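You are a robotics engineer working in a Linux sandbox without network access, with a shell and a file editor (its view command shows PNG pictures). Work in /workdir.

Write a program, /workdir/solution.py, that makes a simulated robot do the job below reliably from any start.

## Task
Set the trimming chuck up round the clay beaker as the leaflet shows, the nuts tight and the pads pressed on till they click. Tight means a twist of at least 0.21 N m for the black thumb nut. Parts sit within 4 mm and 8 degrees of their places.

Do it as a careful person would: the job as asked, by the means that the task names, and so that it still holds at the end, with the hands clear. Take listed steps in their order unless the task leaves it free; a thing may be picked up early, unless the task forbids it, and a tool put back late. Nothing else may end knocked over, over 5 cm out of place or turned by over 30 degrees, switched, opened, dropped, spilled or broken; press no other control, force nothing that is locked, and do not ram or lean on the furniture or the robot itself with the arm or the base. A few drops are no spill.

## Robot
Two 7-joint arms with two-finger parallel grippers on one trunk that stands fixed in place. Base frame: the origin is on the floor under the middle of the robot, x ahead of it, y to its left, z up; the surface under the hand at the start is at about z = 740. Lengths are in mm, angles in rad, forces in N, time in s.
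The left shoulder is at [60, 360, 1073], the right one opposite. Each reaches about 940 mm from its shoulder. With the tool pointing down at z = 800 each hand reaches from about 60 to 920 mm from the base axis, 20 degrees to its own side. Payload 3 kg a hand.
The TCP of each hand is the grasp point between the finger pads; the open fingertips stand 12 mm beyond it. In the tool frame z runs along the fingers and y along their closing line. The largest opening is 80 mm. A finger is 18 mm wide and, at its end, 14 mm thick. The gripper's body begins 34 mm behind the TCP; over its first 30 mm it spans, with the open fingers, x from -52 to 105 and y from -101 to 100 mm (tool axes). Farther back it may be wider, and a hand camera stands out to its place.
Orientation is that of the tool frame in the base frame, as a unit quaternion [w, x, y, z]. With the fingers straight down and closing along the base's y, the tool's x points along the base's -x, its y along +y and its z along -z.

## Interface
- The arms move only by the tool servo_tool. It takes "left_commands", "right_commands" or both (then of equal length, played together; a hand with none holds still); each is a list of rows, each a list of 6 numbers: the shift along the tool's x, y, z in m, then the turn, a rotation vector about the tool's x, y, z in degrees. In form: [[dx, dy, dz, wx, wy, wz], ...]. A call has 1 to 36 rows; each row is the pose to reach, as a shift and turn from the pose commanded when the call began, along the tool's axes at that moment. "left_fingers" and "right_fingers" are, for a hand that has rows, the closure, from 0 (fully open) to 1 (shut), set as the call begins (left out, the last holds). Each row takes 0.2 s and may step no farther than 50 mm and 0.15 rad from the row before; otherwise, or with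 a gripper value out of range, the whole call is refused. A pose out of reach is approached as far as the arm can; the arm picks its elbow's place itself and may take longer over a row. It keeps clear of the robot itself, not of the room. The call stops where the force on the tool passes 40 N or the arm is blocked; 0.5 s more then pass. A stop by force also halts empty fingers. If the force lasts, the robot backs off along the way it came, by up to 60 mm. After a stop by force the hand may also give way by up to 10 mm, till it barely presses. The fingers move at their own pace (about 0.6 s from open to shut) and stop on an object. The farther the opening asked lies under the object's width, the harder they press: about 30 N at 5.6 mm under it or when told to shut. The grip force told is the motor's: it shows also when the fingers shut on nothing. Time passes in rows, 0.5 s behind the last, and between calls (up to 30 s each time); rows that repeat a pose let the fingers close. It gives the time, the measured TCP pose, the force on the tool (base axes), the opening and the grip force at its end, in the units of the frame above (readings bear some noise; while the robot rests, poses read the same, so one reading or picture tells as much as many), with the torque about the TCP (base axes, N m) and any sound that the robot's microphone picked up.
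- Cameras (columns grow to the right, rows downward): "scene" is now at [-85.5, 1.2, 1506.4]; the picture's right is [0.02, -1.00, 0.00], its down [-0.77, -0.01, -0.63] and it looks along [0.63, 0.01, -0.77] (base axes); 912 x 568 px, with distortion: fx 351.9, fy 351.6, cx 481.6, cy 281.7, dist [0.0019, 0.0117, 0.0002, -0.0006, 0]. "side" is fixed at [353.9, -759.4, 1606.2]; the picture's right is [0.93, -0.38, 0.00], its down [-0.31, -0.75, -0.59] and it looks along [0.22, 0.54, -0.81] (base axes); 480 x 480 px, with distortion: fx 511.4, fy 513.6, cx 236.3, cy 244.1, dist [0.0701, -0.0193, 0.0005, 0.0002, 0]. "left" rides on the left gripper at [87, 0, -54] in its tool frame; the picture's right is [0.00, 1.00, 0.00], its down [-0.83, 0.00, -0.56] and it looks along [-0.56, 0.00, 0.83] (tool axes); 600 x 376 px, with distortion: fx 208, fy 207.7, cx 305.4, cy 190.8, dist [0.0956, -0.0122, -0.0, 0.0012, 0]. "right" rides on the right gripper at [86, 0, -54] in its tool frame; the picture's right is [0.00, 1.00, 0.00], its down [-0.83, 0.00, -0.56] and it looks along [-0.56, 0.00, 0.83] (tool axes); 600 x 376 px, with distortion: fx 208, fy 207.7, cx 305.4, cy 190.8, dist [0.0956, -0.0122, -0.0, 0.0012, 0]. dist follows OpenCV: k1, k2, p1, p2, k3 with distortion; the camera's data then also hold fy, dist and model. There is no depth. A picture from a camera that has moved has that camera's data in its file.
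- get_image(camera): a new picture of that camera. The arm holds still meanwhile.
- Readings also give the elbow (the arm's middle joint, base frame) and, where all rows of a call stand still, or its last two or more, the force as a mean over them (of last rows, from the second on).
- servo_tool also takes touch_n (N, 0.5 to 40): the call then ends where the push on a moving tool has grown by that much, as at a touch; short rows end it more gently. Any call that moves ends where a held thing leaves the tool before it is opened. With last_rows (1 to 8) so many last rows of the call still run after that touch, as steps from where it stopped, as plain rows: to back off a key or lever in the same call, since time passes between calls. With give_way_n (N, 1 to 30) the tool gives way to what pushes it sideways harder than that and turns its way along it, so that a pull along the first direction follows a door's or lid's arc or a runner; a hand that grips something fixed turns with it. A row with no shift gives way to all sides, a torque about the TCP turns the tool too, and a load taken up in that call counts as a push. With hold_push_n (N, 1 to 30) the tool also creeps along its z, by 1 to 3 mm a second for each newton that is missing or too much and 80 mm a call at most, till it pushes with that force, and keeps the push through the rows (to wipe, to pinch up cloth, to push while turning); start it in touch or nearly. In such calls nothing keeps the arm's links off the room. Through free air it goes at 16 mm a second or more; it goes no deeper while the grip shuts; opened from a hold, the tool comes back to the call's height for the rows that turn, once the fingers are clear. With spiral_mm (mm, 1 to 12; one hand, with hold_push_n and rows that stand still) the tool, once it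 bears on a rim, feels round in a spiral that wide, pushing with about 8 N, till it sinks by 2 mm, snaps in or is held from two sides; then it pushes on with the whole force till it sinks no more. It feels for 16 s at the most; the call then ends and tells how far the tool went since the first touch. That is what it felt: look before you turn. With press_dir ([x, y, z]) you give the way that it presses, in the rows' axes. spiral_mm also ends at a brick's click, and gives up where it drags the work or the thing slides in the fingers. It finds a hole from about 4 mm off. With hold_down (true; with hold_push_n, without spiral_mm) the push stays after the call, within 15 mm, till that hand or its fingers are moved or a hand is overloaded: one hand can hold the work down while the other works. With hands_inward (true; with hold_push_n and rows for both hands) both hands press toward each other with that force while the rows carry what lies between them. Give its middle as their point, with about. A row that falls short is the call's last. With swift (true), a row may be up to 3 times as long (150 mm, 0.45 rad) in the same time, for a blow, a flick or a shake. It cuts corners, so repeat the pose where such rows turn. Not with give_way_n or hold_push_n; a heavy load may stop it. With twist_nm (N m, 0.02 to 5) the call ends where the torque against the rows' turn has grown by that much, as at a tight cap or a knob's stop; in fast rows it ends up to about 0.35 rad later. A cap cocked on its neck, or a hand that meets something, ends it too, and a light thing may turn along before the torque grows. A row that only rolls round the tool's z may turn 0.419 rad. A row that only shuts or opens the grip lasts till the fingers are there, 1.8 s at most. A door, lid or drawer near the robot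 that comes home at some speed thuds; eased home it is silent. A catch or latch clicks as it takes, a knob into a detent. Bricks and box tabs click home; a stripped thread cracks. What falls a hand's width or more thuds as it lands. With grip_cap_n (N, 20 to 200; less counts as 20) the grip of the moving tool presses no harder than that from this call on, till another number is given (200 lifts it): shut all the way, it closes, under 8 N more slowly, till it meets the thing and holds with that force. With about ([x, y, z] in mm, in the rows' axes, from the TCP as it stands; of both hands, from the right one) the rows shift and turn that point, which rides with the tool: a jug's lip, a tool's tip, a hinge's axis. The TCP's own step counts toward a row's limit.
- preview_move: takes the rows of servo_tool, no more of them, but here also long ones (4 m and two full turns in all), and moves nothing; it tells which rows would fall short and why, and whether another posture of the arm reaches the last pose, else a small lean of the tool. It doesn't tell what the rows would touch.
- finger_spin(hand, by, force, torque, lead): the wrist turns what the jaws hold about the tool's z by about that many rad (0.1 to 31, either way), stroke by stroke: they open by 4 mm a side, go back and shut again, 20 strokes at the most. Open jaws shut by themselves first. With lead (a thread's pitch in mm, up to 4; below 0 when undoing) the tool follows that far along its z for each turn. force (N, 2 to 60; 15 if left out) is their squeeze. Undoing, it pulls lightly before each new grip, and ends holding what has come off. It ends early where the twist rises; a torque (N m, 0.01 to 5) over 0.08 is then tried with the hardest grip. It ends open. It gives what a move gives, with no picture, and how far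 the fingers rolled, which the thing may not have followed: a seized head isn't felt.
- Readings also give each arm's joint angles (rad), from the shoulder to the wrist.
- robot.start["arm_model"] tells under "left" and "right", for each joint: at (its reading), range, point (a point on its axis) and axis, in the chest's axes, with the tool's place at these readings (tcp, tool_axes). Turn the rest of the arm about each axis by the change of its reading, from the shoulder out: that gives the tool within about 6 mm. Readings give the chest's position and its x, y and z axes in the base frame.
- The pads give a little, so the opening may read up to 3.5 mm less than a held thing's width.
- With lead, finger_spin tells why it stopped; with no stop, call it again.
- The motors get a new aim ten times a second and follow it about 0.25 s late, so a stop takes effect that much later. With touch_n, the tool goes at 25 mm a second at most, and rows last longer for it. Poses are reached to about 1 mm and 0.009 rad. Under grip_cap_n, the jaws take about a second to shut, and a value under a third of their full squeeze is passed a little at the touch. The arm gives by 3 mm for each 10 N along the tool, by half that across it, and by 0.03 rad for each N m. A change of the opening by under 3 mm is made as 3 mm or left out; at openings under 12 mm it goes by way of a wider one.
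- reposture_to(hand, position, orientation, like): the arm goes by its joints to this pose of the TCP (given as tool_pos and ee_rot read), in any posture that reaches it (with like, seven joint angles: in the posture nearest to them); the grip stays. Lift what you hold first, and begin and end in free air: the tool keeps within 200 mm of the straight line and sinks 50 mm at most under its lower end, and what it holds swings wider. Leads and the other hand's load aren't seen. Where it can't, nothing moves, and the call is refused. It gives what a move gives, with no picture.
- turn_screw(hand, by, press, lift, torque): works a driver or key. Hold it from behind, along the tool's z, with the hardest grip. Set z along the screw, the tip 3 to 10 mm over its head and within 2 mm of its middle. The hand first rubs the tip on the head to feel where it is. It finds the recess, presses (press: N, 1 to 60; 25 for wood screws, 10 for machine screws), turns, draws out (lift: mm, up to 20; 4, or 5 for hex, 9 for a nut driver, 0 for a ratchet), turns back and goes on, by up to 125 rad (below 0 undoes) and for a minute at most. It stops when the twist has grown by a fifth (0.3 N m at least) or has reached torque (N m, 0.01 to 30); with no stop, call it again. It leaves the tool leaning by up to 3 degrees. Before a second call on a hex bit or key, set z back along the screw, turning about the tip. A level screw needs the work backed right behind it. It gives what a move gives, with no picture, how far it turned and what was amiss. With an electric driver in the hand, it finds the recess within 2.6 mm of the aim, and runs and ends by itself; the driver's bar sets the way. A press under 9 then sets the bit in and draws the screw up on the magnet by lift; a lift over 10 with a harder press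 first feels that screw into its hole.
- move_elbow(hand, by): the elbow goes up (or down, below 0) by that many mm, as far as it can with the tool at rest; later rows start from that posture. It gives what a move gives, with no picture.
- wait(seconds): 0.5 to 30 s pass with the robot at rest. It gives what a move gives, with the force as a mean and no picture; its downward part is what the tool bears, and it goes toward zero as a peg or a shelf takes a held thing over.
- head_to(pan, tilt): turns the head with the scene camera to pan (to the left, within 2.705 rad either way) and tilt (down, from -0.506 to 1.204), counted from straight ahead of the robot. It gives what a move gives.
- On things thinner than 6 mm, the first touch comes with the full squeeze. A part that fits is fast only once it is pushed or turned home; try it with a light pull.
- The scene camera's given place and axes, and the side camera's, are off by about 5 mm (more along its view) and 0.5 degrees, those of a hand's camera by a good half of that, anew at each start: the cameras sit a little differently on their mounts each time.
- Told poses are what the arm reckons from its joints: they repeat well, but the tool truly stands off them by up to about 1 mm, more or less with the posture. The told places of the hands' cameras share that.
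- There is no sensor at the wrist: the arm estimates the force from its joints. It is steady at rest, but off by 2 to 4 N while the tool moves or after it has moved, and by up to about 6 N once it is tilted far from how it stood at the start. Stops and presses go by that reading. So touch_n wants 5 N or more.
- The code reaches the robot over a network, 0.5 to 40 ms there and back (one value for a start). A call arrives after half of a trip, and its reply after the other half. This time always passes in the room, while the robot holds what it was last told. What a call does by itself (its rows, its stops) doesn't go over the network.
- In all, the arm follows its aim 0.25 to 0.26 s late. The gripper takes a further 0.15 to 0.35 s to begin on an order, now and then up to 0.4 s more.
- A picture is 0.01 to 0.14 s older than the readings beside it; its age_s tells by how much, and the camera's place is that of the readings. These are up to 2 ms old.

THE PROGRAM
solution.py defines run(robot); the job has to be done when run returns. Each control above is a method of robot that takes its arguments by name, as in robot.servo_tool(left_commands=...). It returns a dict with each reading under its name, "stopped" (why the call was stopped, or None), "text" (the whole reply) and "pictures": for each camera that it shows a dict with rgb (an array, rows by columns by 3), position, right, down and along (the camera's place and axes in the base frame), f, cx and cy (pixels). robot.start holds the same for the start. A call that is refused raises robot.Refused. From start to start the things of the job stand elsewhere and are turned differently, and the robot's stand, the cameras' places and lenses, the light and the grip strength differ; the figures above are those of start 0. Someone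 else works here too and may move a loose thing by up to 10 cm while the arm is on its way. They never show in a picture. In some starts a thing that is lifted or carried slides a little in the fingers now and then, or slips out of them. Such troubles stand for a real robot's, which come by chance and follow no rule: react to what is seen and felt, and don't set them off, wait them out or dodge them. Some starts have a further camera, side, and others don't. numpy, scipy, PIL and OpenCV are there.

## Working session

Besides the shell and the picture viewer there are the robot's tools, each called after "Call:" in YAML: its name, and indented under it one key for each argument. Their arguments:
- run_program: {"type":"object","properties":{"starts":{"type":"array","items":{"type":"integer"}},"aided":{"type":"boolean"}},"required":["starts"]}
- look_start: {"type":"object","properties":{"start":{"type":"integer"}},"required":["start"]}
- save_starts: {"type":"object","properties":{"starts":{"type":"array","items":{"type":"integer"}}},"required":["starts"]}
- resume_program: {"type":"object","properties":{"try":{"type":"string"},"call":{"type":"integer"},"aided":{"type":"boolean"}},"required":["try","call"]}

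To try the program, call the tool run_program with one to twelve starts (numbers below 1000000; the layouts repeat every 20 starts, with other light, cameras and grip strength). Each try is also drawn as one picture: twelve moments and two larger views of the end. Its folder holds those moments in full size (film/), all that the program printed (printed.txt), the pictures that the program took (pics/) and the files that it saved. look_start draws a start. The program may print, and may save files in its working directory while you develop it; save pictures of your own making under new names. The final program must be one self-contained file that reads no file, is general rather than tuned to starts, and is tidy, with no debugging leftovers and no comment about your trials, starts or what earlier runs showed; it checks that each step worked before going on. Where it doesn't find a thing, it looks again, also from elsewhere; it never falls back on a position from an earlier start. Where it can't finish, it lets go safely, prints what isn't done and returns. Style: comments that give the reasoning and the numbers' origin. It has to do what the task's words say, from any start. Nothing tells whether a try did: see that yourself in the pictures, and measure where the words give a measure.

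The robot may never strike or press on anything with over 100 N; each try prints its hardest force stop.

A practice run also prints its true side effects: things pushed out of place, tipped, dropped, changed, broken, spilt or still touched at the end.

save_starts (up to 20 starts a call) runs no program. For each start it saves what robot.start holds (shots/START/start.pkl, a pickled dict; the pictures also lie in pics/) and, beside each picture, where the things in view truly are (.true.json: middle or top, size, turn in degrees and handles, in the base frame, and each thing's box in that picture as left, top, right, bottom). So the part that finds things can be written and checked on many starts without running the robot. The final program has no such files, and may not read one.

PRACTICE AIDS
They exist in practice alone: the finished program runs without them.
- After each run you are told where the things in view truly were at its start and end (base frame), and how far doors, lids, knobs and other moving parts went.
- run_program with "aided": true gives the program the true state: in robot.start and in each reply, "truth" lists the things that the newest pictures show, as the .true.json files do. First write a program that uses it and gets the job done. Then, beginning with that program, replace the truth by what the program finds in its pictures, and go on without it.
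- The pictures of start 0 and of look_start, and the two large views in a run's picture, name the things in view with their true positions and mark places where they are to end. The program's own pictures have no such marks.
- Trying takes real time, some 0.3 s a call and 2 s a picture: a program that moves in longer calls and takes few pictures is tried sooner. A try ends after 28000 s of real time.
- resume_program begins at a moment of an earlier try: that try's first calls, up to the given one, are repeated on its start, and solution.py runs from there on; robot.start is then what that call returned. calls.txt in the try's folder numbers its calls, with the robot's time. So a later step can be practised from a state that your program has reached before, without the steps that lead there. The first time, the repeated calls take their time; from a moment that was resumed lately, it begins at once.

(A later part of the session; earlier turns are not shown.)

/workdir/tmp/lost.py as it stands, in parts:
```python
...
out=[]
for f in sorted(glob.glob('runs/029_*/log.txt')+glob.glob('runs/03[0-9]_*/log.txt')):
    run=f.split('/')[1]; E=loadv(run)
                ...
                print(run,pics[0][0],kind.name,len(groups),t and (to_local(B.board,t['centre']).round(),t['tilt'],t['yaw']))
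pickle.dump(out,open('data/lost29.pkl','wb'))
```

```bash
cd /workdir && sed -e "s#glob.glob('runs/029_\*/log.txt')+glob.glob('runs/03\[0-9\]_\*/log.txt')#glob.glob('runs/032_*/log.txt')#" -e "s#data/lost29.pkl#data/lost32.pkl#" tmp/lost.py > tmp/lost32.py && (./py tmp/lost32.py > tmp/o_lost32.txt 2>&1; LOST=data/lost32.pkl ./py tmp/lt.py post > tmp/o_lt32.txt 2>&1; ./py tmp/reinsp.py 031 > tmp/o_re31.txt 2>&1) &
cd /workdir && cat src/10_geometry.py src/20_parts.py
```

```text
import collections
import functools
import itertools

import cv2
import numpy as np
from scipy import linalg, ndimage, spatial, stats
from scipy.spatial.transform import Rotation

# ----------------------------------------------------------------------------
# Geometry. Lengths are in mm, angles in degrees; a pose is a 4 x 4 matrix.
# ----------------------------------------------------------------------------

X, Y, Z = np.eye(3)


def unit(v):
    return v / np.maximum(np.linalg.norm(v, axis=-1, keepdims=True), 1e-9)


def turn(axis, degrees=1.0):
    """Rotation matrix about the axis by its length times the angle."""
    return Rotation.from_rotvec(np.radians(degrees) * np.asarray(axis, float)).as_matrix()


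def turn_vector(matrix):
    return np.degrees(Rotation.from_matrix(matrix).as_rotvec())


def angle(a, b):
    return np.degrees(np.arccos(np.clip(np.sum(unit(a) * unit(b), -1), -1, 1)))


def heading(v):
    return np.degrees(np.arctan2(v[..., 1], v[..., 0]))


def swing(a, b):
    """The shortest rotation that takes direction a to direction b."""
    axis = np.cross(a, b)
    if np.linalg.norm(axis) < 1e-6:
        axis = np.cross(a, X if abs(a[0]) < 0.9 else Y)
    return turn(unit(axis), angle(a, b))


def pose(position=(0, 0, 0), rotation=np.eye(3)):
    result = np.eye(4)
    result[:3, :3], result[:3, 3] = rotation, position
    return result


def shifted(frame, by):
    return pose(frame[:3, 3] + by, frame[:3, :3])


def inverse(frame):
    return pose(-frame[:3, 3] @ frame[:3, :3], frame[:3, :3].T)


def to_world(frame, points):
    return np.asarray(points) @ frame[:3, :3].T + frame[:3, 3]


def to_local(frame, points):
    return (np.asarray(points) - frame[:3, 3]) @ frame[:3, :3]


def steps(start, end, spacing):
    """Points in the middles of equal pieces of a line."""
    start, end = np.asarray(start, float), np.asarray(end, float)
    count = max(1, int(round(np.linalg.norm(end - start) / spacing + 0.03)))
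    return start + (np.arange(count)[:, None] + 0.5) / count * (end - start)


# An edge is kept as samples: point, tangent, the normals of its two faces, and its kind.
# A smooth edge shows only where it is the outline, a crease also where both faces are seen.
SMOOTH, CREASE = 0, 1


def edge_samples(points, tangent, first, second, kind):
    columns = [np.broadcast_to(c, points.shape) for c in (points, tangent, first, second)]
    return np.column_stack(columns + [np.full(len(points), kind)])


class Lathe:
    """A solid of revolution; its outline is a list of (radius, height), counter-clockwise."""

    GRID, MARGIN = 0.25, 12.0

    def __init__(self, outline, at=(0, 0, 0)):
        self.outline, self.at = np.array(outline, float), np.array(at, float)
        radius, heights = self.outline[:, 0].max(), self.outline[:, 1]
        self.low = self.at + (-radius, -radius, heights.min())
        self.high = self.at + (radius, radius, heights.max())
        self.table = None

    def edges(self, spacing, facets):
        start, end = self.outline, np.roll(self.outline, -1, 0)
        normals = unit((end - start)[:, ::-1] * (1, -1))

        def ring(rz, phi):
            return np.stack([rz[0] * np.cos(phi), rz[0] * np.sin(phi), rz[1] + 0 * phi], -1)

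        found = []
        for i, corner in enumerate(start):
            if corner[0] > 0:
                count = max(12, int(round(2 * np.pi * corner[0] / spacing)))
                phi = np.arange(count) * 2 * np.pi / count
                kind = CREASE if angle(normals[i - 1], normals[i]) > 25 else SMOOTH
                found.append(edge_samples(self.at + ring(corner, phi), ring((1, 0), phi + np.pi / 2),
                                          ring(normals[i - 1], phi), ring(normals[i], phi), kind))
            if normals[i, 0] > 0.3:
                half = np.pi / facets
                phi = np.arange(facets) * 2 * half
                for rz in steps(corner, end[i], spacing):
                    found.append(edge_samples(self.at + ring(rz, phi), ring(unit(end[i] - corner), phi),
                                              ring(normals[i], phi - half), ring(normals[i], phi + half), SMOOTH))
        return np.vstack(found)

    def distance(self, points):
        """Signed distance, looked up in a table over radius and height."""
        origin = np.array([0, self.outline[:, 1].min() - self.MARGIN])
        if self.table is None:
            corners = (self.outline - origin) / self.GRID
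            inside = np.zeros((corners.max(0) + self.MARGIN / self.GRID).astype(int)[::-1], np.uint8)
            cv2.fillPoly(inside, [np.round(corners).astype(np.int32)], 1)
            self.table = self.GRID * (ndimage.distance_transform_edt(1 - inside)
                                      - np.maximum(ndimage.distance_transform_edt(inside) - 1, 0))
        p = points - self.at
        cell = np.stack([p[..., 2] - origin[1], np.hypot(p[..., 0], p[..., 1])], -1) / self.GRID
        held = np.clip(np.round(cell), 0, np.array(self.table.shape) - 1)
        index = held.astype(int)
        return np.where(np.abs(cell - held).max(-1) > 1,
                        self.MARGIN + self.GRID * np.linalg.norm(cell - held, axis=-1),
                        self.table[index[..., 0], index[..., 1]])


class Block:
    """A box between two corners, in a frame of its own. Bores (x, radius) run along its z."""

    def __init__(self, low, high, frame=np.eye(4), bores=()):
        low, high = np.minimum(low, high), np.maximum(low, high)
        self.half, self.frame, self.bores = (high - low) / 2, frame @ pose((low + high) / 2), bores
        self.bore_origin = -(low + high) / 2 * X
        corners = to_world(self.frame, self.half * list(itertools.product((-1, 1), repeat=3)))
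        self.low, self.high = corners.min(0), corners.max(0)

    def edges(self, spacing, facets):
        found = []
        for along, a, b in ((X, Y, Z), (Y, Z, X), (Z, X, Y)):
            for first, second in itertools.product((a, -a), (b, -b)):
                middle, reach = (first + second) * self.half, along * self.half
                found.append(edge_samples(steps(middle - reach, middle + reach, spacing), along, first, second, CREASE))
        for (x, radius), face in itertools.product(self.bores, (Z, -Z)):
            phi = np.arange(facets // 2) * 4 * np.pi / facets
            out = np.column_stack([np.cos(phi), np.sin(phi), 0 * phi])
            rim = self.bore_origin + x * X + radius * out + face * self.half
            found.append(edge_samples(rim, np.cross(Z, out), face, face, CREASE))
        found = np.vstack(found)
        found[:, :12] = (found[:, :12].reshape(-1, 3) @ self.frame[:3, :3].T).reshape(-1, 12)
        found[:, :3] += self.frame[:3, 3]
        return found

    def distance(self, points):
        p = to_local(self.frame, points)
        over = np.abs(p) - self.half
        result = np.linalg.norm(np.maximum(over, 0), axis=-1) + np.minimum(over.max(-1), 0)
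        for x, radius in self.bores:
            result = np.maximum(result, radius - np.hypot(p[..., 0] - self.bore_origin[0] - x, p[..., 1]))
        return result

    def skin(self, spacing):
        """Points all over the surface."""
        axes = [np.linspace(-h, h, int(np.ceil(2 * h / spacing)) + 1) for h in self.half]
        points = np.stack(np.meshgrid(*axes), -1).reshape(-1, 3)
        return to_world(self.frame, points[(np.abs(points) > self.half - 1e-6).any(1)])


class Squashed:
    """A solid, narrowed along a direction to a share of its width."""

    def __init__(self, solid, direction, share):
        self.solid, self.low, self.high = solid, solid.low, solid.high
        self.matrix = np.eye(3) - (1 - share) * np.outer(direction, direction)

    def edges(self, spacing, facets):
        found = self.solid.edges(spacing, facets)
        return np.column_stack([found[:, :3] @ self.matrix, found[:, 3:]])

    def distance(self, points):
        return self.solid.distance(points @ np.linalg.inv(self.matrix))


class Heap:
    """Something crumpled, known only by the cells of a level grid that it covers. It rises from its border."""

    def __init__(self, grid, covered, slope):
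        self.low, self.cell = grid[0, 0], grid[1, 0, 0] - grid[0, 0, 0]
        self.heights = slope * self.cell * ndimage.distance_transform_edt(covered)
        self.high = grid[-1, -1] + self.heights.max() * Z

    def distance(self, points):
        p = points - self.low
        i, j = (np.clip(np.round(p[..., k] / self.cell), 0, self.heights.shape[k] - 1).astype(int) for k in (0, 1))
        return np.where(self.heights[i, j] > 0, p[..., 2] - self.heights[i, j], np.inf)


class Shape:
    """A union of solids, with samples of its edges for fitting it to pictures."""

    def __init__(self, *solids, spacing=1.5):
        self.solids, self.spacing = solids, spacing
        self.low, self.high = np.min([s.low for s in solids], 0), np.max([s.high for s in solids], 0)
        self.middle, self.radius = (self.low + self.high) / 2, np.linalg.norm(self.high - self.low) / 2
        self.sampled = {}

    def edges(self, coarse=False):
        if coarse not in self.sampled:
            spacing, facets = (2 * self.spacing, 24) if coarse else (self.spacing, 60)
            self.sampled[coarse] = np.vstack([s.edges(spacing, facets) for s in self.solids])
        return self.sampled[coarse]

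    def hulls(self):
        """For each solid, the points that span it."""
        clouds = [solid.edges(self.spacing, 12)[:, :3] for solid in self.solids]
        return [cloud[spatial.ConvexHull(cloud).vertices] for cloud in clouds]

    def distance(self, points):
        return np.min([s.distance(points) for s in self.solids], 0)


class Body:
    """A shape somewhere in the room."""

    def __init__(self, shape, frame, kind=None):
        self.shape, self.frame, self.kind = shape, frame, kind
        self.checked = False  # whether it has been seen closely
        self.least_score = 0.42  # what pictures must give for it to count as still there
        self.either_way = kind and kind.reversible  # whether either end may become its top

    @property
    def middle(self):
        return to_world(self.frame, self.shape.middle)

    @property
    def axis(self):
        return self.frame[:3, 2]

    @property
    def skin(self):
        return to_world(self.frame, self.shape.edges(coarse=True)[:, :3])

    @property
    def top(self):
        """The middle of its upper face, if it stands upright."""
        return to_world(self.frame, self.shape.high[2] * Z)

    def distance(self, points, within=np.inf):
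        """Signed distance of the points; those clearly farther off than `within` get that value."""
        local = to_local(self.frame, points)
        near = ((local > self.shape.low - within) & (local < self.shape.high + within)).all(-1)
        result = np.full(local.shape[:-1], float(within))
        if near.any():
            result[near] = np.minimum(self.shape.distance(local[near]), within)
        return result


def clearance(points, bodies, within=15.0):
    return min([body.distance(points, within).min() for body in bodies], default=within)


# ----------------------------------------------------------------------------
# The kit and the gripper, as measured in pictures.
# A part's origin is the middle of its foot, and its z points up once it is set up.
# ----------------------------------------------------------------------------

TABLE_TOP, BOARD_TOP, PLATE_TOP = 740.0, 752.0, 780.7
SEAT = 1.3  # parts come to rest this far above the plate's top as the cameras see it
STUD_CIRCLE, STUD_HEIGHT, PIN_HEIGHT = 94.3, 44.5, 30.2
JAW_STUD_HOLE, JAW_POST_HOLE = 22.5, -29.1
STATIONS = [pose(rotation=turn(Z, degrees)) for degrees in (0, 120, 240)]


def lathe(*outline):
    return Shape(Lathe(outline))


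def rod(radius, height, at=(0, 0, 0)):
    return Lathe([(0, 0), (radius, 0), (radius, height - 1), (radius - 1, height), (0, height)], at)


PINS = [rod(4, PIN_HEIGHT)] + [rod(3.9, STUD_HEIGHT, to_world(station, STUD_CIRCLE * X)) for station in STATIONS]
RAILS = [Block((45.9, side * 15.4, 0), (109.6, side * 18, 5), station) for station in STATIONS for side in (1, -1)]
PINS_AND_RAILS = Shape(*PINS, *RAILS)
PLATE = Shape(Lathe([(0, -11.4), (120, -11.4), (120, 0), (0, 0)]), *PINS, *RAILS, spacing=3)


def ramp(value, low, high):
    return np.clip((value - low) / (high - low), 0, 1)


# How well a pixel fits a colour, from 0 to 1. Red and yellow are log ratios of red to green and of green
# to blue, with the plate as white (the bench's wood has about 0.17 and 0.22); light is the log ratio to the wood.
COLOURS = {
    'blue': lambda red, yellow, light: ramp(-yellow, 0.1, 0.3) * ramp(-red, 0, 0.15),
    'red': lambda red, yellow, light: ramp(red, 0.5, 0.7),
    'orange': lambda red, yellow, light: ramp(red, 0.35, 0.5),
    'brass': lambda red, yellow, light: ramp(yellow - red, 0.45, 0.7),
    'tan': lambda red, yellow, light: (ramp(red + yellow, 0.55, 0.72) * ramp(-red, -0.7, -0.55)
                                       * ramp(red - yellow, -0.9, -0.7)),
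    'grey': lambda red, yellow, light: ramp(-red - yellow, -0.27, -0.15) * ramp(yellow, -0.25, -0.12),
    'black': lambda red, yellow, light: COLOURS['grey'](red, yellow, light) * ramp(-light, -0.1, 0.2),
    'white': lambda red, yellow, light: np.maximum(ramp(-red - yellow, -0.42, -0.25) * ramp(light, 0.15, 0.4),
                                                   COLOURS['grey'](red, yellow, light) * ramp(light, -0.5, -0.2)),
}


class Kind:
    """A kind of part. The fingers hold it by a band of heights, where it is widest, with the TCP at one of `grips`."""

    def __init__(self, name, count, colour, shape, width, band, grips, reversible=False):
        self.name, self.count, self.colour, self.shape = name, count, colour, shape
        self.width, self.band, self.grips, self.reversible = width, band, grips, reversible
        self.shade = 'grey' if colour in ('black', 'white') else colour  # what its colour may be taken for


MAT = Kind('cork mat', 1, 'tan', lathe((4.6, 0), (28.8, 0), (28.8, 11), (4.6, 11)),
           width=58, band=(0, 12), grips=(14,), reversible=True)
CONE = Kind('cone', 1, 'tan', lathe((4.5, 0), (22.5, 0), (22.5, 12), (15.5, 36.8), (4.5, 36.8)),
            width=45, band=(0, 13), grips=(15,))
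JAW = Kind('jaw', 3, 'blue',
           Shape(Block((-40.5, -14, 0), (40.5, 14, 17.6), bores=((JAW_POST_HOLE, 5.3), (JAW_STUD_HOLE, 4.6)))),
           width=28, band=(0, 18), grips=(18.5,), reversible=True)
WASHER = Kind('washer', 3, 'white', lathe((5.1, 0), (12, 0), (12, 3.4), (5.1, 3.4)),
              width=24, band=(0, 4), grips=(10.5, 8), reversible=True)
NUT = Kind('thumb nut', 3, 'black', lathe((3.9, 0), (8.5, 0), (8.5, 5.8), (14.7, 5.8), (14.7, 16.7), (3.9, 16.7)),
           width=29, band=(6, 17), grips=(15,))
POST = Kind('post', 3, 'grey', lathe((0, 0), (3.8, 0), (4.85, 1.2), (4.85, 68.8), (3.8, 70), (0, 70)),
            width=10, band=(1, 69), grips=(58, 65, 46, 35, 24, 12, 5), reversible=True)
PAD = Kind('pad', 3, 'red',
           lathe((5.5, 0), (10, 0), (11.45, 0.8), (11.45, 21.9), (9.3, 26.1), (0, 26.1), (0, 16), (5.5, 16)),
           width=23, band=(1, 22), grips=(16, 22))
BEAKER = Kind('beaker', 1, 'grey',
              lathe((24.5, 0), (28.8, 0), (28.8, 76), (22, 88), (16.3, 88), (16.3, 82), (0, 82), (0, 76), (24.5, 72)),
              width=57.5, band=(0, 76), grips=(80, 68, 25))
SPINNER = Kind('spinner', 1, 'brass',
               lathe((0, 0), (12.6, 0), (14.1, 2.5), (14.1, 16.6), (12.6, 19.4), (7.9, 19.4), (6.5, 17.4), (0, 17.4)),
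               width=28, band=(0, 16), grips=(19,))
STEEL = POST, WASHER

# The table and the kit's board, round the plate's middle, with the rack for the posts and the pegs for the washers.
TABLE_LOW, TABLE_HIGH = np.array([-220, -675]), np.array([550, 675])
BOARD_LOW, BOARD_HIGH = np.array([-180, -370]), np.array([140, 370])
RACK_HOLES = [(90, y, 0) for y in (-190, -245, -300)]
PEGS = [(15, y, 0) for y in (-170, -220, -270)]
RACK = Shape(Block((-324, -110, 0), (-166, -70, 22), pose(rotation=turn(Z, 90)), [(y, 5.5) for _, y, _ in RACK_HOLES]))
PEG = lathe((0, 0), (7, 0), (7, 12), (3.5, 12), (3.5, 19), (0, 19))
# A tall shelf unit stands at the table's far right corner; the block keeps the hand some 30 mm off it.
SHELVES = Shape(Block((290, -1600, -750), (700, -670, 1300)), spacing=200)
# The leaflet is an A3 card that leans back by 34 degrees; the block is a little larger and steeper.
LEAFLET = Shape(Block((0, -225, 0), (40, 225, 315), pose(rotation=turn(Y, 31))), spacing=50)


@functools.cache
def fingers(opening):
    """Both fingers in the tool frame: the pads, and the shanks that splay out behind them."""
    pieces = ((9, 0, 14, -7, 12), (10, 4, 22, -20, -7), (11, 10, 27, -36, -20))
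    return Shape(*[Block((-x, side * (opening / 2 + inner), back), (x, side * (opening / 2 + outer), front))
                   for x, inner, outer, back, front in pieces for side in (1, -1)])


# The gripper's body, the box on its back, the camera, its stalk and the wrist's flange.
HAND = Shape(Block((-24, -102, -60), (24, 102, -34)), Block((-31, -102, -113), (31, 102, -60)),
             Block((-52, -17, -84), (-25, 17, -47)),
             Block((-14, -21, -14), (14, 21, 14), pose((95, 0, -67), turn(Y, -34))),
             Block((-40, -12, -8), (30, 12, 8), pose((62, 0, -82), turn(Y, -25))),
             Block((-42, -42, -160), (42, 42, -113)))
HAND_SKIN = np.vstack([block.skin(9) for block in HAND.solids])


@functools.cache
def finger_skin(opening):
    return np.vstack([block.skin(4.7) for block in fingers(opening).solids])


def finger_edges(opening):
    """The lines on the finger pads that the hand's own camera sees clearly, as edge samples."""
    lines = (((8.54, 1.5, 9.72), (8.54, 12, 9.72)), ((-8.54, 3, -5.56), (-8.54, 7, -5.56)),
             ((8.54, 9.46, -2.5), (8.54, 9.46, 10.5)), ((-7, 8.2, -5.56), (7, 8.2, -5.56)),
             ((8.54, 14.5, -2.5), (8.54, 14.3, 10.5)))
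    ends = [(np.array(line) + opening / 2 * Y) * (1, side, 1) for line in lines for side in (1, -1)]
    return np.vstack([edge_samples(np.linspace(a, b, 10), unit(b - a), X, X, CREASE) for a, b in ends])
```

```bash
cd /workdir && cat src/40_arm.py src/70_looking.py
```

```text
# ----------------------------------------------------------------------------
# The arms
# ----------------------------------------------------------------------------

DOWN = np.diag([-1.0, 1.0, -1.0])
FULL_OPENING = 80.0
HIGH = 1050.0  # over the leaflet, the tallest thing on the bench
GENTLE = 12.0  # mm a row among the parts: a knock at that pace stays far under 100 N


class Mishap(Exception):
    """A step did not work out; the job takes stock and tries again."""


class Slipped(Mishap):
    """The held part has left the fingers."""


class Bumped(Mishap):
    """The hand has met something on its way."""


class Stuck(Mishap):
    """The arm has run into the limits of its joints."""


def attitude(yaw, pitch=0.0):
    """Fingers down. At yaw 0 the camera is on the robot's side; pitch raises it, about the closing line."""
    return turn(Z, yaw) @ DOWN @ turn(Y, pitch)


class Arm:
    ROW_SHIFT, ROW_TURN = 40.0, 8.0  # a little under what servo_tool takes in a row

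    def __init__(self, robot, side):
        self.robot, self.side, self.sign = robot, side, 1 if side == 'left' else -1
        model = {key: np.array(value, float) for key, value in robot.start['arm_model'][side].items()}
        self.model, self.model_tool = model, pose(model['tcp'], Rotation.from_matrix(model['tool_axes'].T).as_matrix())
        self.chest = pose(robot.start['chest position'], np.transpose(robot.start['chest axes']))
        self.shoulder = to_world(self.chest, model['point'][0])
        self.note(robot.start)
        self.told_mount = self.mount = inverse(self.tool) @ told_camera(robot.start['pictures'][side])
        self.white, self.heard = np.ones(3), []
        self.load = None  # the part in the fingers, with its pose in the tool frame

    def note(self, reply):
        w, x, y, z = reply[self.side + '_ee_rot']
        self.tool = pose(reply[self.side + '_tool_pos'], Rotation.from_quat([x, y, z, w]).as_matrix())
        self.elbow, self.opening = np.array(reply[self.side + '_elbow']), reply[self.side + '_opening']
        self.joints = np.array(reply[self.side + '_joint angles'])

    def look(self):
        picture = self.robot.get_image(camera=self.side)['pictures'][self.side]
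        # The camera's told place is steadier than the tool's, so the tool's is taken from it.
        self.tool = told_camera(picture) @ inverse(self.told_mount)
        return View(picture, self.tool, self.mount, self.opening, self.white)

    def held(self):
        return Body(self.load.shape, self.tool @ self.load.frame, self.load.kind)

    def skin(self, opening):
        """Points all over the hand and what it holds, in the tool frame."""
        load = [self.load.skin[::2]] if self.load else []
        return np.vstack([HAND_SKIN, finger_skin(round(opening)), *load])

    def chain(self, joints):
        """The tool's pose, and a point and the axis of each joint, at these joint angles."""
        turns = Rotation.from_rotvec(self.model['axis'] * (joints - self.model['at'])[:, None]).as_matrix()
        frame, points, axes = self.chest, [], []
        for point, axis, rotation in zip(self.model['point'], self.model['axis'], turns):
            points.append(to_world(frame, point))
            axes.append(frame[:3, :3] @ axis)
            frame = frame @ pose(point - rotation @ point, rotation)
        return frame @ self.model_tool, np.array(points), np.array(axes)

    def easy_yaw(self, place):
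        """The tool's yaw over this place with the wrist in the middle of its range."""
        return heading(place - self.shoulder) - 45 * self.sign

    def bearing(self, frame):
        """A tool pose's yaw, counted round the middle of the wrist's range, and its lean as a turn vector."""
        lean, middle = swing(-Z, frame[:3, 2]), self.easy_yaw(frame[:3, 3])
        return middle + (heading(-lean.T @ frame[:3, 0]) - middle + 180) % 360 - 180, turn_vector(lean)

    def posture(self, frame):
        """Joint angles for this tool pose with the elbow straight up, or None if it is out of easy reach."""
        azimuth = heading(frame[:3, 3] - self.shoulder)
        first, last = -self.sign * np.radians([azimuth, azimuth - self.bearing(frame)[0]])  # the arms are mirror images
        joints = np.array([first, 0.5, 0, 1.8, 0, 0.9, last])
        cost = np.diag([100, 100, 4000, 100, 300, 100, 100])  # the joints that swing the elbow aside come last
        for _ in range(40):
            tool, points, axes = self.chain(joints)
            error = np.r_[frame[:3, 3] - tool[:3, 3], 200 * np.radians(turn_vector(frame[:3, :3] @ tool[:3, :3].T))]
            if np.linalg.norm(error) < 0.5:
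                # The arm feels forces poorly near a straight elbow (0.47 rad), and a straight wrist (0) may flip over.
                clear = np.minimum(joints - self.model['range'][:, 0], self.model['range'][:, 1] - joints)
                return joints if clear.min() > 0.15 and joints[3] > 0.85 and joints[5] > 0.18 else None
            slopes = np.hstack([np.cross(axes, tool[:3, 3] - points), 200 * axes])
            step = np.linalg.solve(slopes @ slopes.T + cost, slopes @ error)
            joints += step / max(1, np.abs(step).max() / 0.5)
        return None

    def drawn_in(self, frame):
        """The tool pose, drawn toward the shoulder as far as it takes to be in easy reach."""
        inward = unit((self.shoulder - frame[:3, 3]) * (1, 1, 0))
        poses = (shifted(frame, way * inward) for way in range(0, 150, 10))
        return next((tool for tool in poses if self.posture(tool) is not None), frame)

    def path(self, start, goal, row_shift=ROW_SHIFT):
        """Tool poses from start to goal that turn the way the wrist allows and keep away from the shoulder."""
        (yaw, lean), (end_yaw, end_lean) = self.bearing(start), self.bearing(goal)
        way = goal[:3, 3] - start[:3, 3]
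        count = int(max(np.linalg.norm(way) / row_shift,
                        (abs(end_yaw - yaw) + np.linalg.norm(end_lean - lean)) / self.ROW_TURN)) + 1
        nearest = min(400, *(np.linalg.norm((frame[:3, 3] - self.shoulder)[:2]) for frame in (start, goal)))
        poses = []
        for t in np.arange(1, count + 1) / count:
            out = start[:3, 3] + t * way - self.shoulder
            out[:2] *= max(1, nearest / np.linalg.norm(out[:2]))
            poses.append(pose(self.shoulder + out, turn(lean + t * (end_lean - lean)) @ attitude(yaw + t * (end_yaw - yaw))))
        longest = np.linalg.norm(np.diff([frame[:3, 3] for frame in [start, *poses]], axis=0), axis=1).max()
        return poses if longest < 1.1 * self.ROW_SHIFT else self.path(start, goal, 0.8 * row_shift)

    def play(self, poses, opening=None, **options):
        """One call of servo_tool through these poses. Gives why it was stopped, or None."""
        rows = [inverse(self.tool) @ frame for frame in poses]
        options[self.side + '_commands'] = [[*map(float, row[:3, 3] / 1000), *map(float, turn_vector(row[:3, :3]))]
                                            for row in rows]
        if opening is not None:
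            options[self.side + '_fingers'] = float(np.clip(1 - opening / FULL_OPENING, 0, 1))
        reply = self.robot.servo_tool(**options)
        self.note(reply)
        self.heard += [line for line in reply['text'].splitlines() if line.startswith('heard')]
        stopped = reply['stopped']
        if stopped and 'left the tool' in stopped:
            self.note(self.robot.wait(seconds=1.5))  # if a part has really gone, the fingers shut meanwhile
            stopped = None
        if self.load and self.opening < self.load.kind.width / 2:
            name, self.load = self.load.kind.name, None
            raise Slipped(f'the {name} slipped out of the fingers')
        return stopped

    def move(self, goal, opening=None, row_shift=ROW_SHIFT, **options):
        for _ in range(6):
            poses = self.path(self.tool, goal, row_shift)
            # A call's whole turn stays well under half a turn, where turn vectors flip.
            count = 36 if np.linalg.norm(turn_vector(goal[:3, :3] @ self.tool[:3, :3].T)) < 20 else 18
            if stopped := self.play(poses[:count], opening, **options):
                raise Bumped(stopped)
            miss = strain_of(self.tool, goal, np.zeros(3))
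            if np.linalg.norm(miss[:3]) < 5 and np.linalg.norm(miss[3:]) < 3:
                return
        raise Stuck('the arm did not get there')

    def trim(self, goal):
        """Long moves end up to a millimetre off. A short one from there is good to 0.3 mm."""
        self.play(self.path(self.tool, goal) + [goal])

    def grip(self, opening, **options):
        if self.play([self.tool], opening, **options):  # a stop by force halts the fingers too
            self.play([self.tool], opening, **options)

    def press(self, start, force, seconds, **options):
        """Feels its way down from a pose close by, at 16 mm a second through free air, till it pushes with that force."""
        self.play([start] * min(36, int(5 * seconds)), hold_push_n=force,
                  press_dir=[*map(float, -self.tool[2, :3])], **options)

    def lift(self, height):
        """Straight up, gently. Rows count from the commanded pose, which after a push lies under the tool."""
        end = self.tool[2, 3] + height
        for _ in range(3):
            if end - self.tool[2, 3] > 4:
                if stopped := self.play(self.path(self.tool, shifted(self.tool, (end - self.tool[2, 3]) * Z), 6)):
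                    raise Bumped(stopped)

    def raise_elbow(self):
        """The elbow wanders in long moves, while the plans count on it being up."""
        joints = self.posture(self.tool)
        if joints is not None and self.chain(joints)[1][3, 2] - self.elbow[2] > 15:
            self.note(self.robot.move_elbow(hand=self.side, by=200))

    def unwind(self, goal):
        """Goes by the joints to the usual posture over the goal. The tool may sink 50 mm on that way, so it starts high."""
        here, raised = self.tool @ inverse(self.chain(self.joints)[0]), []
        for lift in np.arange(0, 0.6, 0.03):  # by the shoulder alone, which a wrist at its limits can't hinder
            raised.append(here @ self.chain(self.joints - lift * np.eye(7)[1])[0])
            if raised[-1][2, 3] > HIGH:
                break
        self.play(raised)
        goal = self.drawn_in(pose((*goal[:2, 3], max(goal[2, 3], HIGH)), attitude(self.bearing(goal)[0])))
        x, y, z, w = Rotation.from_matrix(goal[:3, :3]).as_quat()
        like = {} if (joints := self.posture(goal)) is None else {'like': joints.tolist()}
        self.note(self.robot.reposture_to(hand=self.side, position=goal[:3, 3].tolist(), orientation=[w, x, y, z], **like))


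# ----------------------------------------------------------------------------
# Getting about and keeping track of things
# ----------------------------------------------------------------------------

class Unfinished(Exception):
    """The job can't be carried on."""


class Lookout:
    SEARCH_ORDER = JAW, PAD, SPINNER, MAT, CONE, BEAKER, NUT, POST, WASHER  # the plainest colours first
    OVER_ALL = PLATE_TOP + POST.shape.high[2] + 8  # above whatever may stand on the bench unseen

    def __init__(self, robot):
        self.robot, self.arms, self.bench = robot, [Arm(robot, side) for side in ('left', 'right')], None

    def park(self, arm):
        """Beside the work and over the leaflet's height, out of the way of the other arm and the head's camera."""
        place = np.array([380, 580 * arm.sign, HIGH])
        if np.linalg.norm(arm.tool[:3, 3] - place) > 20:
            self.fly(arm, pose(place, DOWN))

    def travel(self, arm, goal, opening=None):
        for other in self.arms:
            if other is not arm:
                self.park(other)
        try:
            self.fly(arm, goal, opening)
        except Bumped:
            self.bench.note_bump(goal)
            raise

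    def fly(self, arm, goal, opening=None):
        """Straight up, across and straight down; across as low as leaves 18 mm of room and, if it can be, an easy posture."""
        skin, obstacles = arm.skin(max(arm.opening, opening or 0)), self.bench.obstacles() if self.bench else []
        floor, row_shift = (self.OVER_ALL, arm.ROW_SHIFT) if np.linalg.norm((goal - arm.tool)[:2, 3]) > 70 else (0, GENTLE)

        def clear(tool):
            points = to_world(tool, skin)
            return points[:, 2].min() > floor and clearance(points, obstacles, 19) > 18

        def ends(height):
            return [shifted(tool, max(height - tool[2, 3], 0) * Z) for tool in (arm.tool, goal)]

        best = np.inf, HIGH  # the share of the way that is awkward for the arm, and its height
        for height in np.arange(min(arm.tool[2, 3], goal[2, 3], 1000), HIGH, 10):
            start, end = ends(height)
            way = [start, *arm.path(start, end, 20)]
            if best[0] and clear(end) and all(map(clear, way)):
                best = min(best, (np.mean([arm.posture(tool) is None for tool in way[::3]]), height))
        start, end = ends(best[1])
        try:
            if start[2, 3] > arm.tool[2, 3] + 1:
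                arm.move(start, row_shift=25)
            arm.move(end, opening, row_shift)
            arm.raise_elbow()
            flipped = arm.joints[5] < 0
        except Stuck:
            flipped = True
        if flipped:
            arm.unwind(end)
            arm.move(end, opening, GENTLE)
        if end[2, 3] > goal[2, 3] + 1:
            arm.move(goal, row_shift=GENTLE, touch_n=15)

    def look_from(self, arm, tool, opening=FULL_OPENING):
        self.travel(arm, tool, opening)
        arm.play([arm.tool] * 2)  # a picture is a little older than its pose, so the arm comes to rest first
        return arm.look()

    def look_at_chuck(self, arm, *more):
        """A picture in which the plate, and the fitted parts named, are measured anew."""
        bench, view = self.bench, arm.look()
        screens = bench.things(bench.plate) + ([arm.held()] if arm.load else [])
        stiffness = springs((2, 2, 0.5), (0.1, 0.1, 1))
        plate = fit(bench.plate, [view], stiffness, screens)
        if agreement(plate, [view], screens) < 0.3:
            far = fit(bench.plate, [view], springs((10, 10, 0.5), (0.1, 0.1, 5)), screens, reaches=(14, 9, 6, 4, 3, 2, 1.3, 1))
            plate = max(plate, far, key=lambda body: agreement(body, [view], screens))
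        bench.move_plate(plate.frame)
        for body in more:
            if body in bench.fitted:
                others = [other for other in screens + [bench.plate] if other is not body]
                body.frame = fit(body, [view], springs(*PLAY.get(body.kind, SNUG)), others).frame
        return view

    def get_bearings(self):
        """Finds the plate and what stands round the board, and learns how each hand's camera sits."""
        for arm in self.arms:
            self.park(arm)
        for pan, tilt in ((0, 0.885), (0.25, 0.8), (-0.25, 0.97)):
            self.robot.head_to(pan=pan, tilt=tilt)
            scene = View(self.robot.get_image(camera='scene')['pictures']['scene'])
            score, rough = find_plate([scene], (400, -250), (850, 250))
            if score > 0.5:
                break
        else:
            raise Unfinished('the chuck plate is not to be seen')
        scene.white, self.bench = white_of(scene, rough), Bench(rough)
        self.bench.note_bystanders(scene)
        for arm in self.arms:
            plate = self.bench.plate = self.calibrate(arm)
        scene.frame, self.bench = shifted(scene.frame, plate.middle - rough.middle), Bench(plate)
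        self.bench.note_bystanders(scene)
        self.bench.loose += self.bench.stowed(POST) + self.bench.stowed(WASHER)

    def calibrate(self, arm):
        middle = self.bench.plate.frame[:2, 3]
        for height, more in ((890, 0), (910, 25), (890, -25)):
            tools = [arm.drawn_in(pose((*middle + (x, y * arm.sign), height), attitude(yaw * arm.sign + more)))
                     for x, y, yaw in ((0, 20, 0), (-10, -10, -70), (-10, 0, 40))]
            try:
                views = [self.look_from(arm, tool, opening) for tool, opening in zip(tools, (80, 40, 8))]
            except (Mishap, self.robot.Refused):
                continue
            _, plate = find_plate(views, middle - 60, middle + 60)
            if plate:
                mount, plate = calibrate(views, arm.told_mount, plate)
                if agreement(plate, views) > 0.35:
                    arm.mount, arm.white = mount, white_of(views[0], plate)
                    return plate
        raise Unfinished(f'the {arm.side} camera does not show the chuck plate clearly')

    def survey(self, shift):
        """Views of the whole bench, nearly straight down from 290 mm, and closer ones of the chuck once work has begun."""
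        views, board = [], self.bench.board
        for arm in sorted(self.arms, key=lambda arm: arm.tool[2, 3]):
            tool = pose(to_world(board, (10, 0, 175)) + shift / 3, attitude(-90 * arm.sign))
            if self.bench.fitted and arm.posture(tool) is not None:
                self.travel(arm, tool, FULL_OPENING)
                arm.play([arm.tool] * 2)
                views.append(self.look_at_chuck(arm))
            for x, y in ((-140, 120), (-10, 300), (-140, 380)):
                tool = pose(to_world(board, (x, y * arm.sign, 278)) + shift, attitude(0, 20)) @ pose(-arm.mount[:3, 3])
                if arm.posture(tool) is not None:
                    views.append(self.look_from(arm, tool))
        return views

    def take_stock(self):
        """Searches for the parts whose places aren't known, from other viewpoints each time, and looks at each closely."""
        bench, ruled_out = self.bench, collections.defaultdict(list)
        rounds = ((0, 0, 0), 0, 0.43), ((70, -70, 0), 0, 0.43), ((30, 80, 20), 110, 0.36), ((110, -30, 0), 140, 0.3)
        for shift, wider, enough in rounds:
            low, high = bench.board[:2, 3] + (-225, -520 - wider), bench.board[:2, 3] + (200 + wider, 560 + wider)
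            wanted = [kind for kind in self.SEARCH_ORDER for _ in range(bench.missing(kind))]
            views = self.survey(np.array(shift)) if wanted else []
            for kind in wanted:
                score, part = likeliest_part(bench, kind, views, low, high, ruled_out[kind])
                if score > 0.25:
                    part.least_score = enough
                    bench.loose.append(part)
            while unchecked := [part for part in bench.loose if not part.checked]:
                # The beaker is tall enough to be in the way of a close look, so it is made sure of first.
                hand = min((arm.tool[:3, 3] for arm in self.arms), key=lambda place: place[2])
                part = min(unchecked, key=lambda body: (body.kind is not BEAKER, np.linalg.norm(body.middle - hand)))
                if self.inspect(part) < JUST_LEFT:
                    ruled_out[part.kind].append(part.middle)
                if part.kind is BEAKER and bench.missing(BEAKER):
                    break
        return True

    def inspect(self, part, *other_guesses):
        """Measures a loose part in two close views, and forgets it if they don't bear it out. Gives its score."""
        views = [self.look_from(arm, tool) for arm, tool in plan_looks(self.bench, self.arms, part)]
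        if not views:  # it is out of reach
            self.bench.loose.remove(part)
            return 0
        search = Search(self.bench, part.kind, views, self.bench.things(part), part.middle[2])
        score, seen = search.part_at(part.middle, also=[part, *other_guesses])
        if part.kind.reversible and seen.axis @ (Z if part.either_way else part.axis) < 0:
            seen = reversed_pose(seen, X)
        part.checked = True
        if score > part.least_score:
            part.frame, part.least_score = search.measured(seen).frame, np.clip(0.75 * score, JUST_LEFT, part.least_score)
        else:
            self.bench.loose.remove(part)
        return score
```

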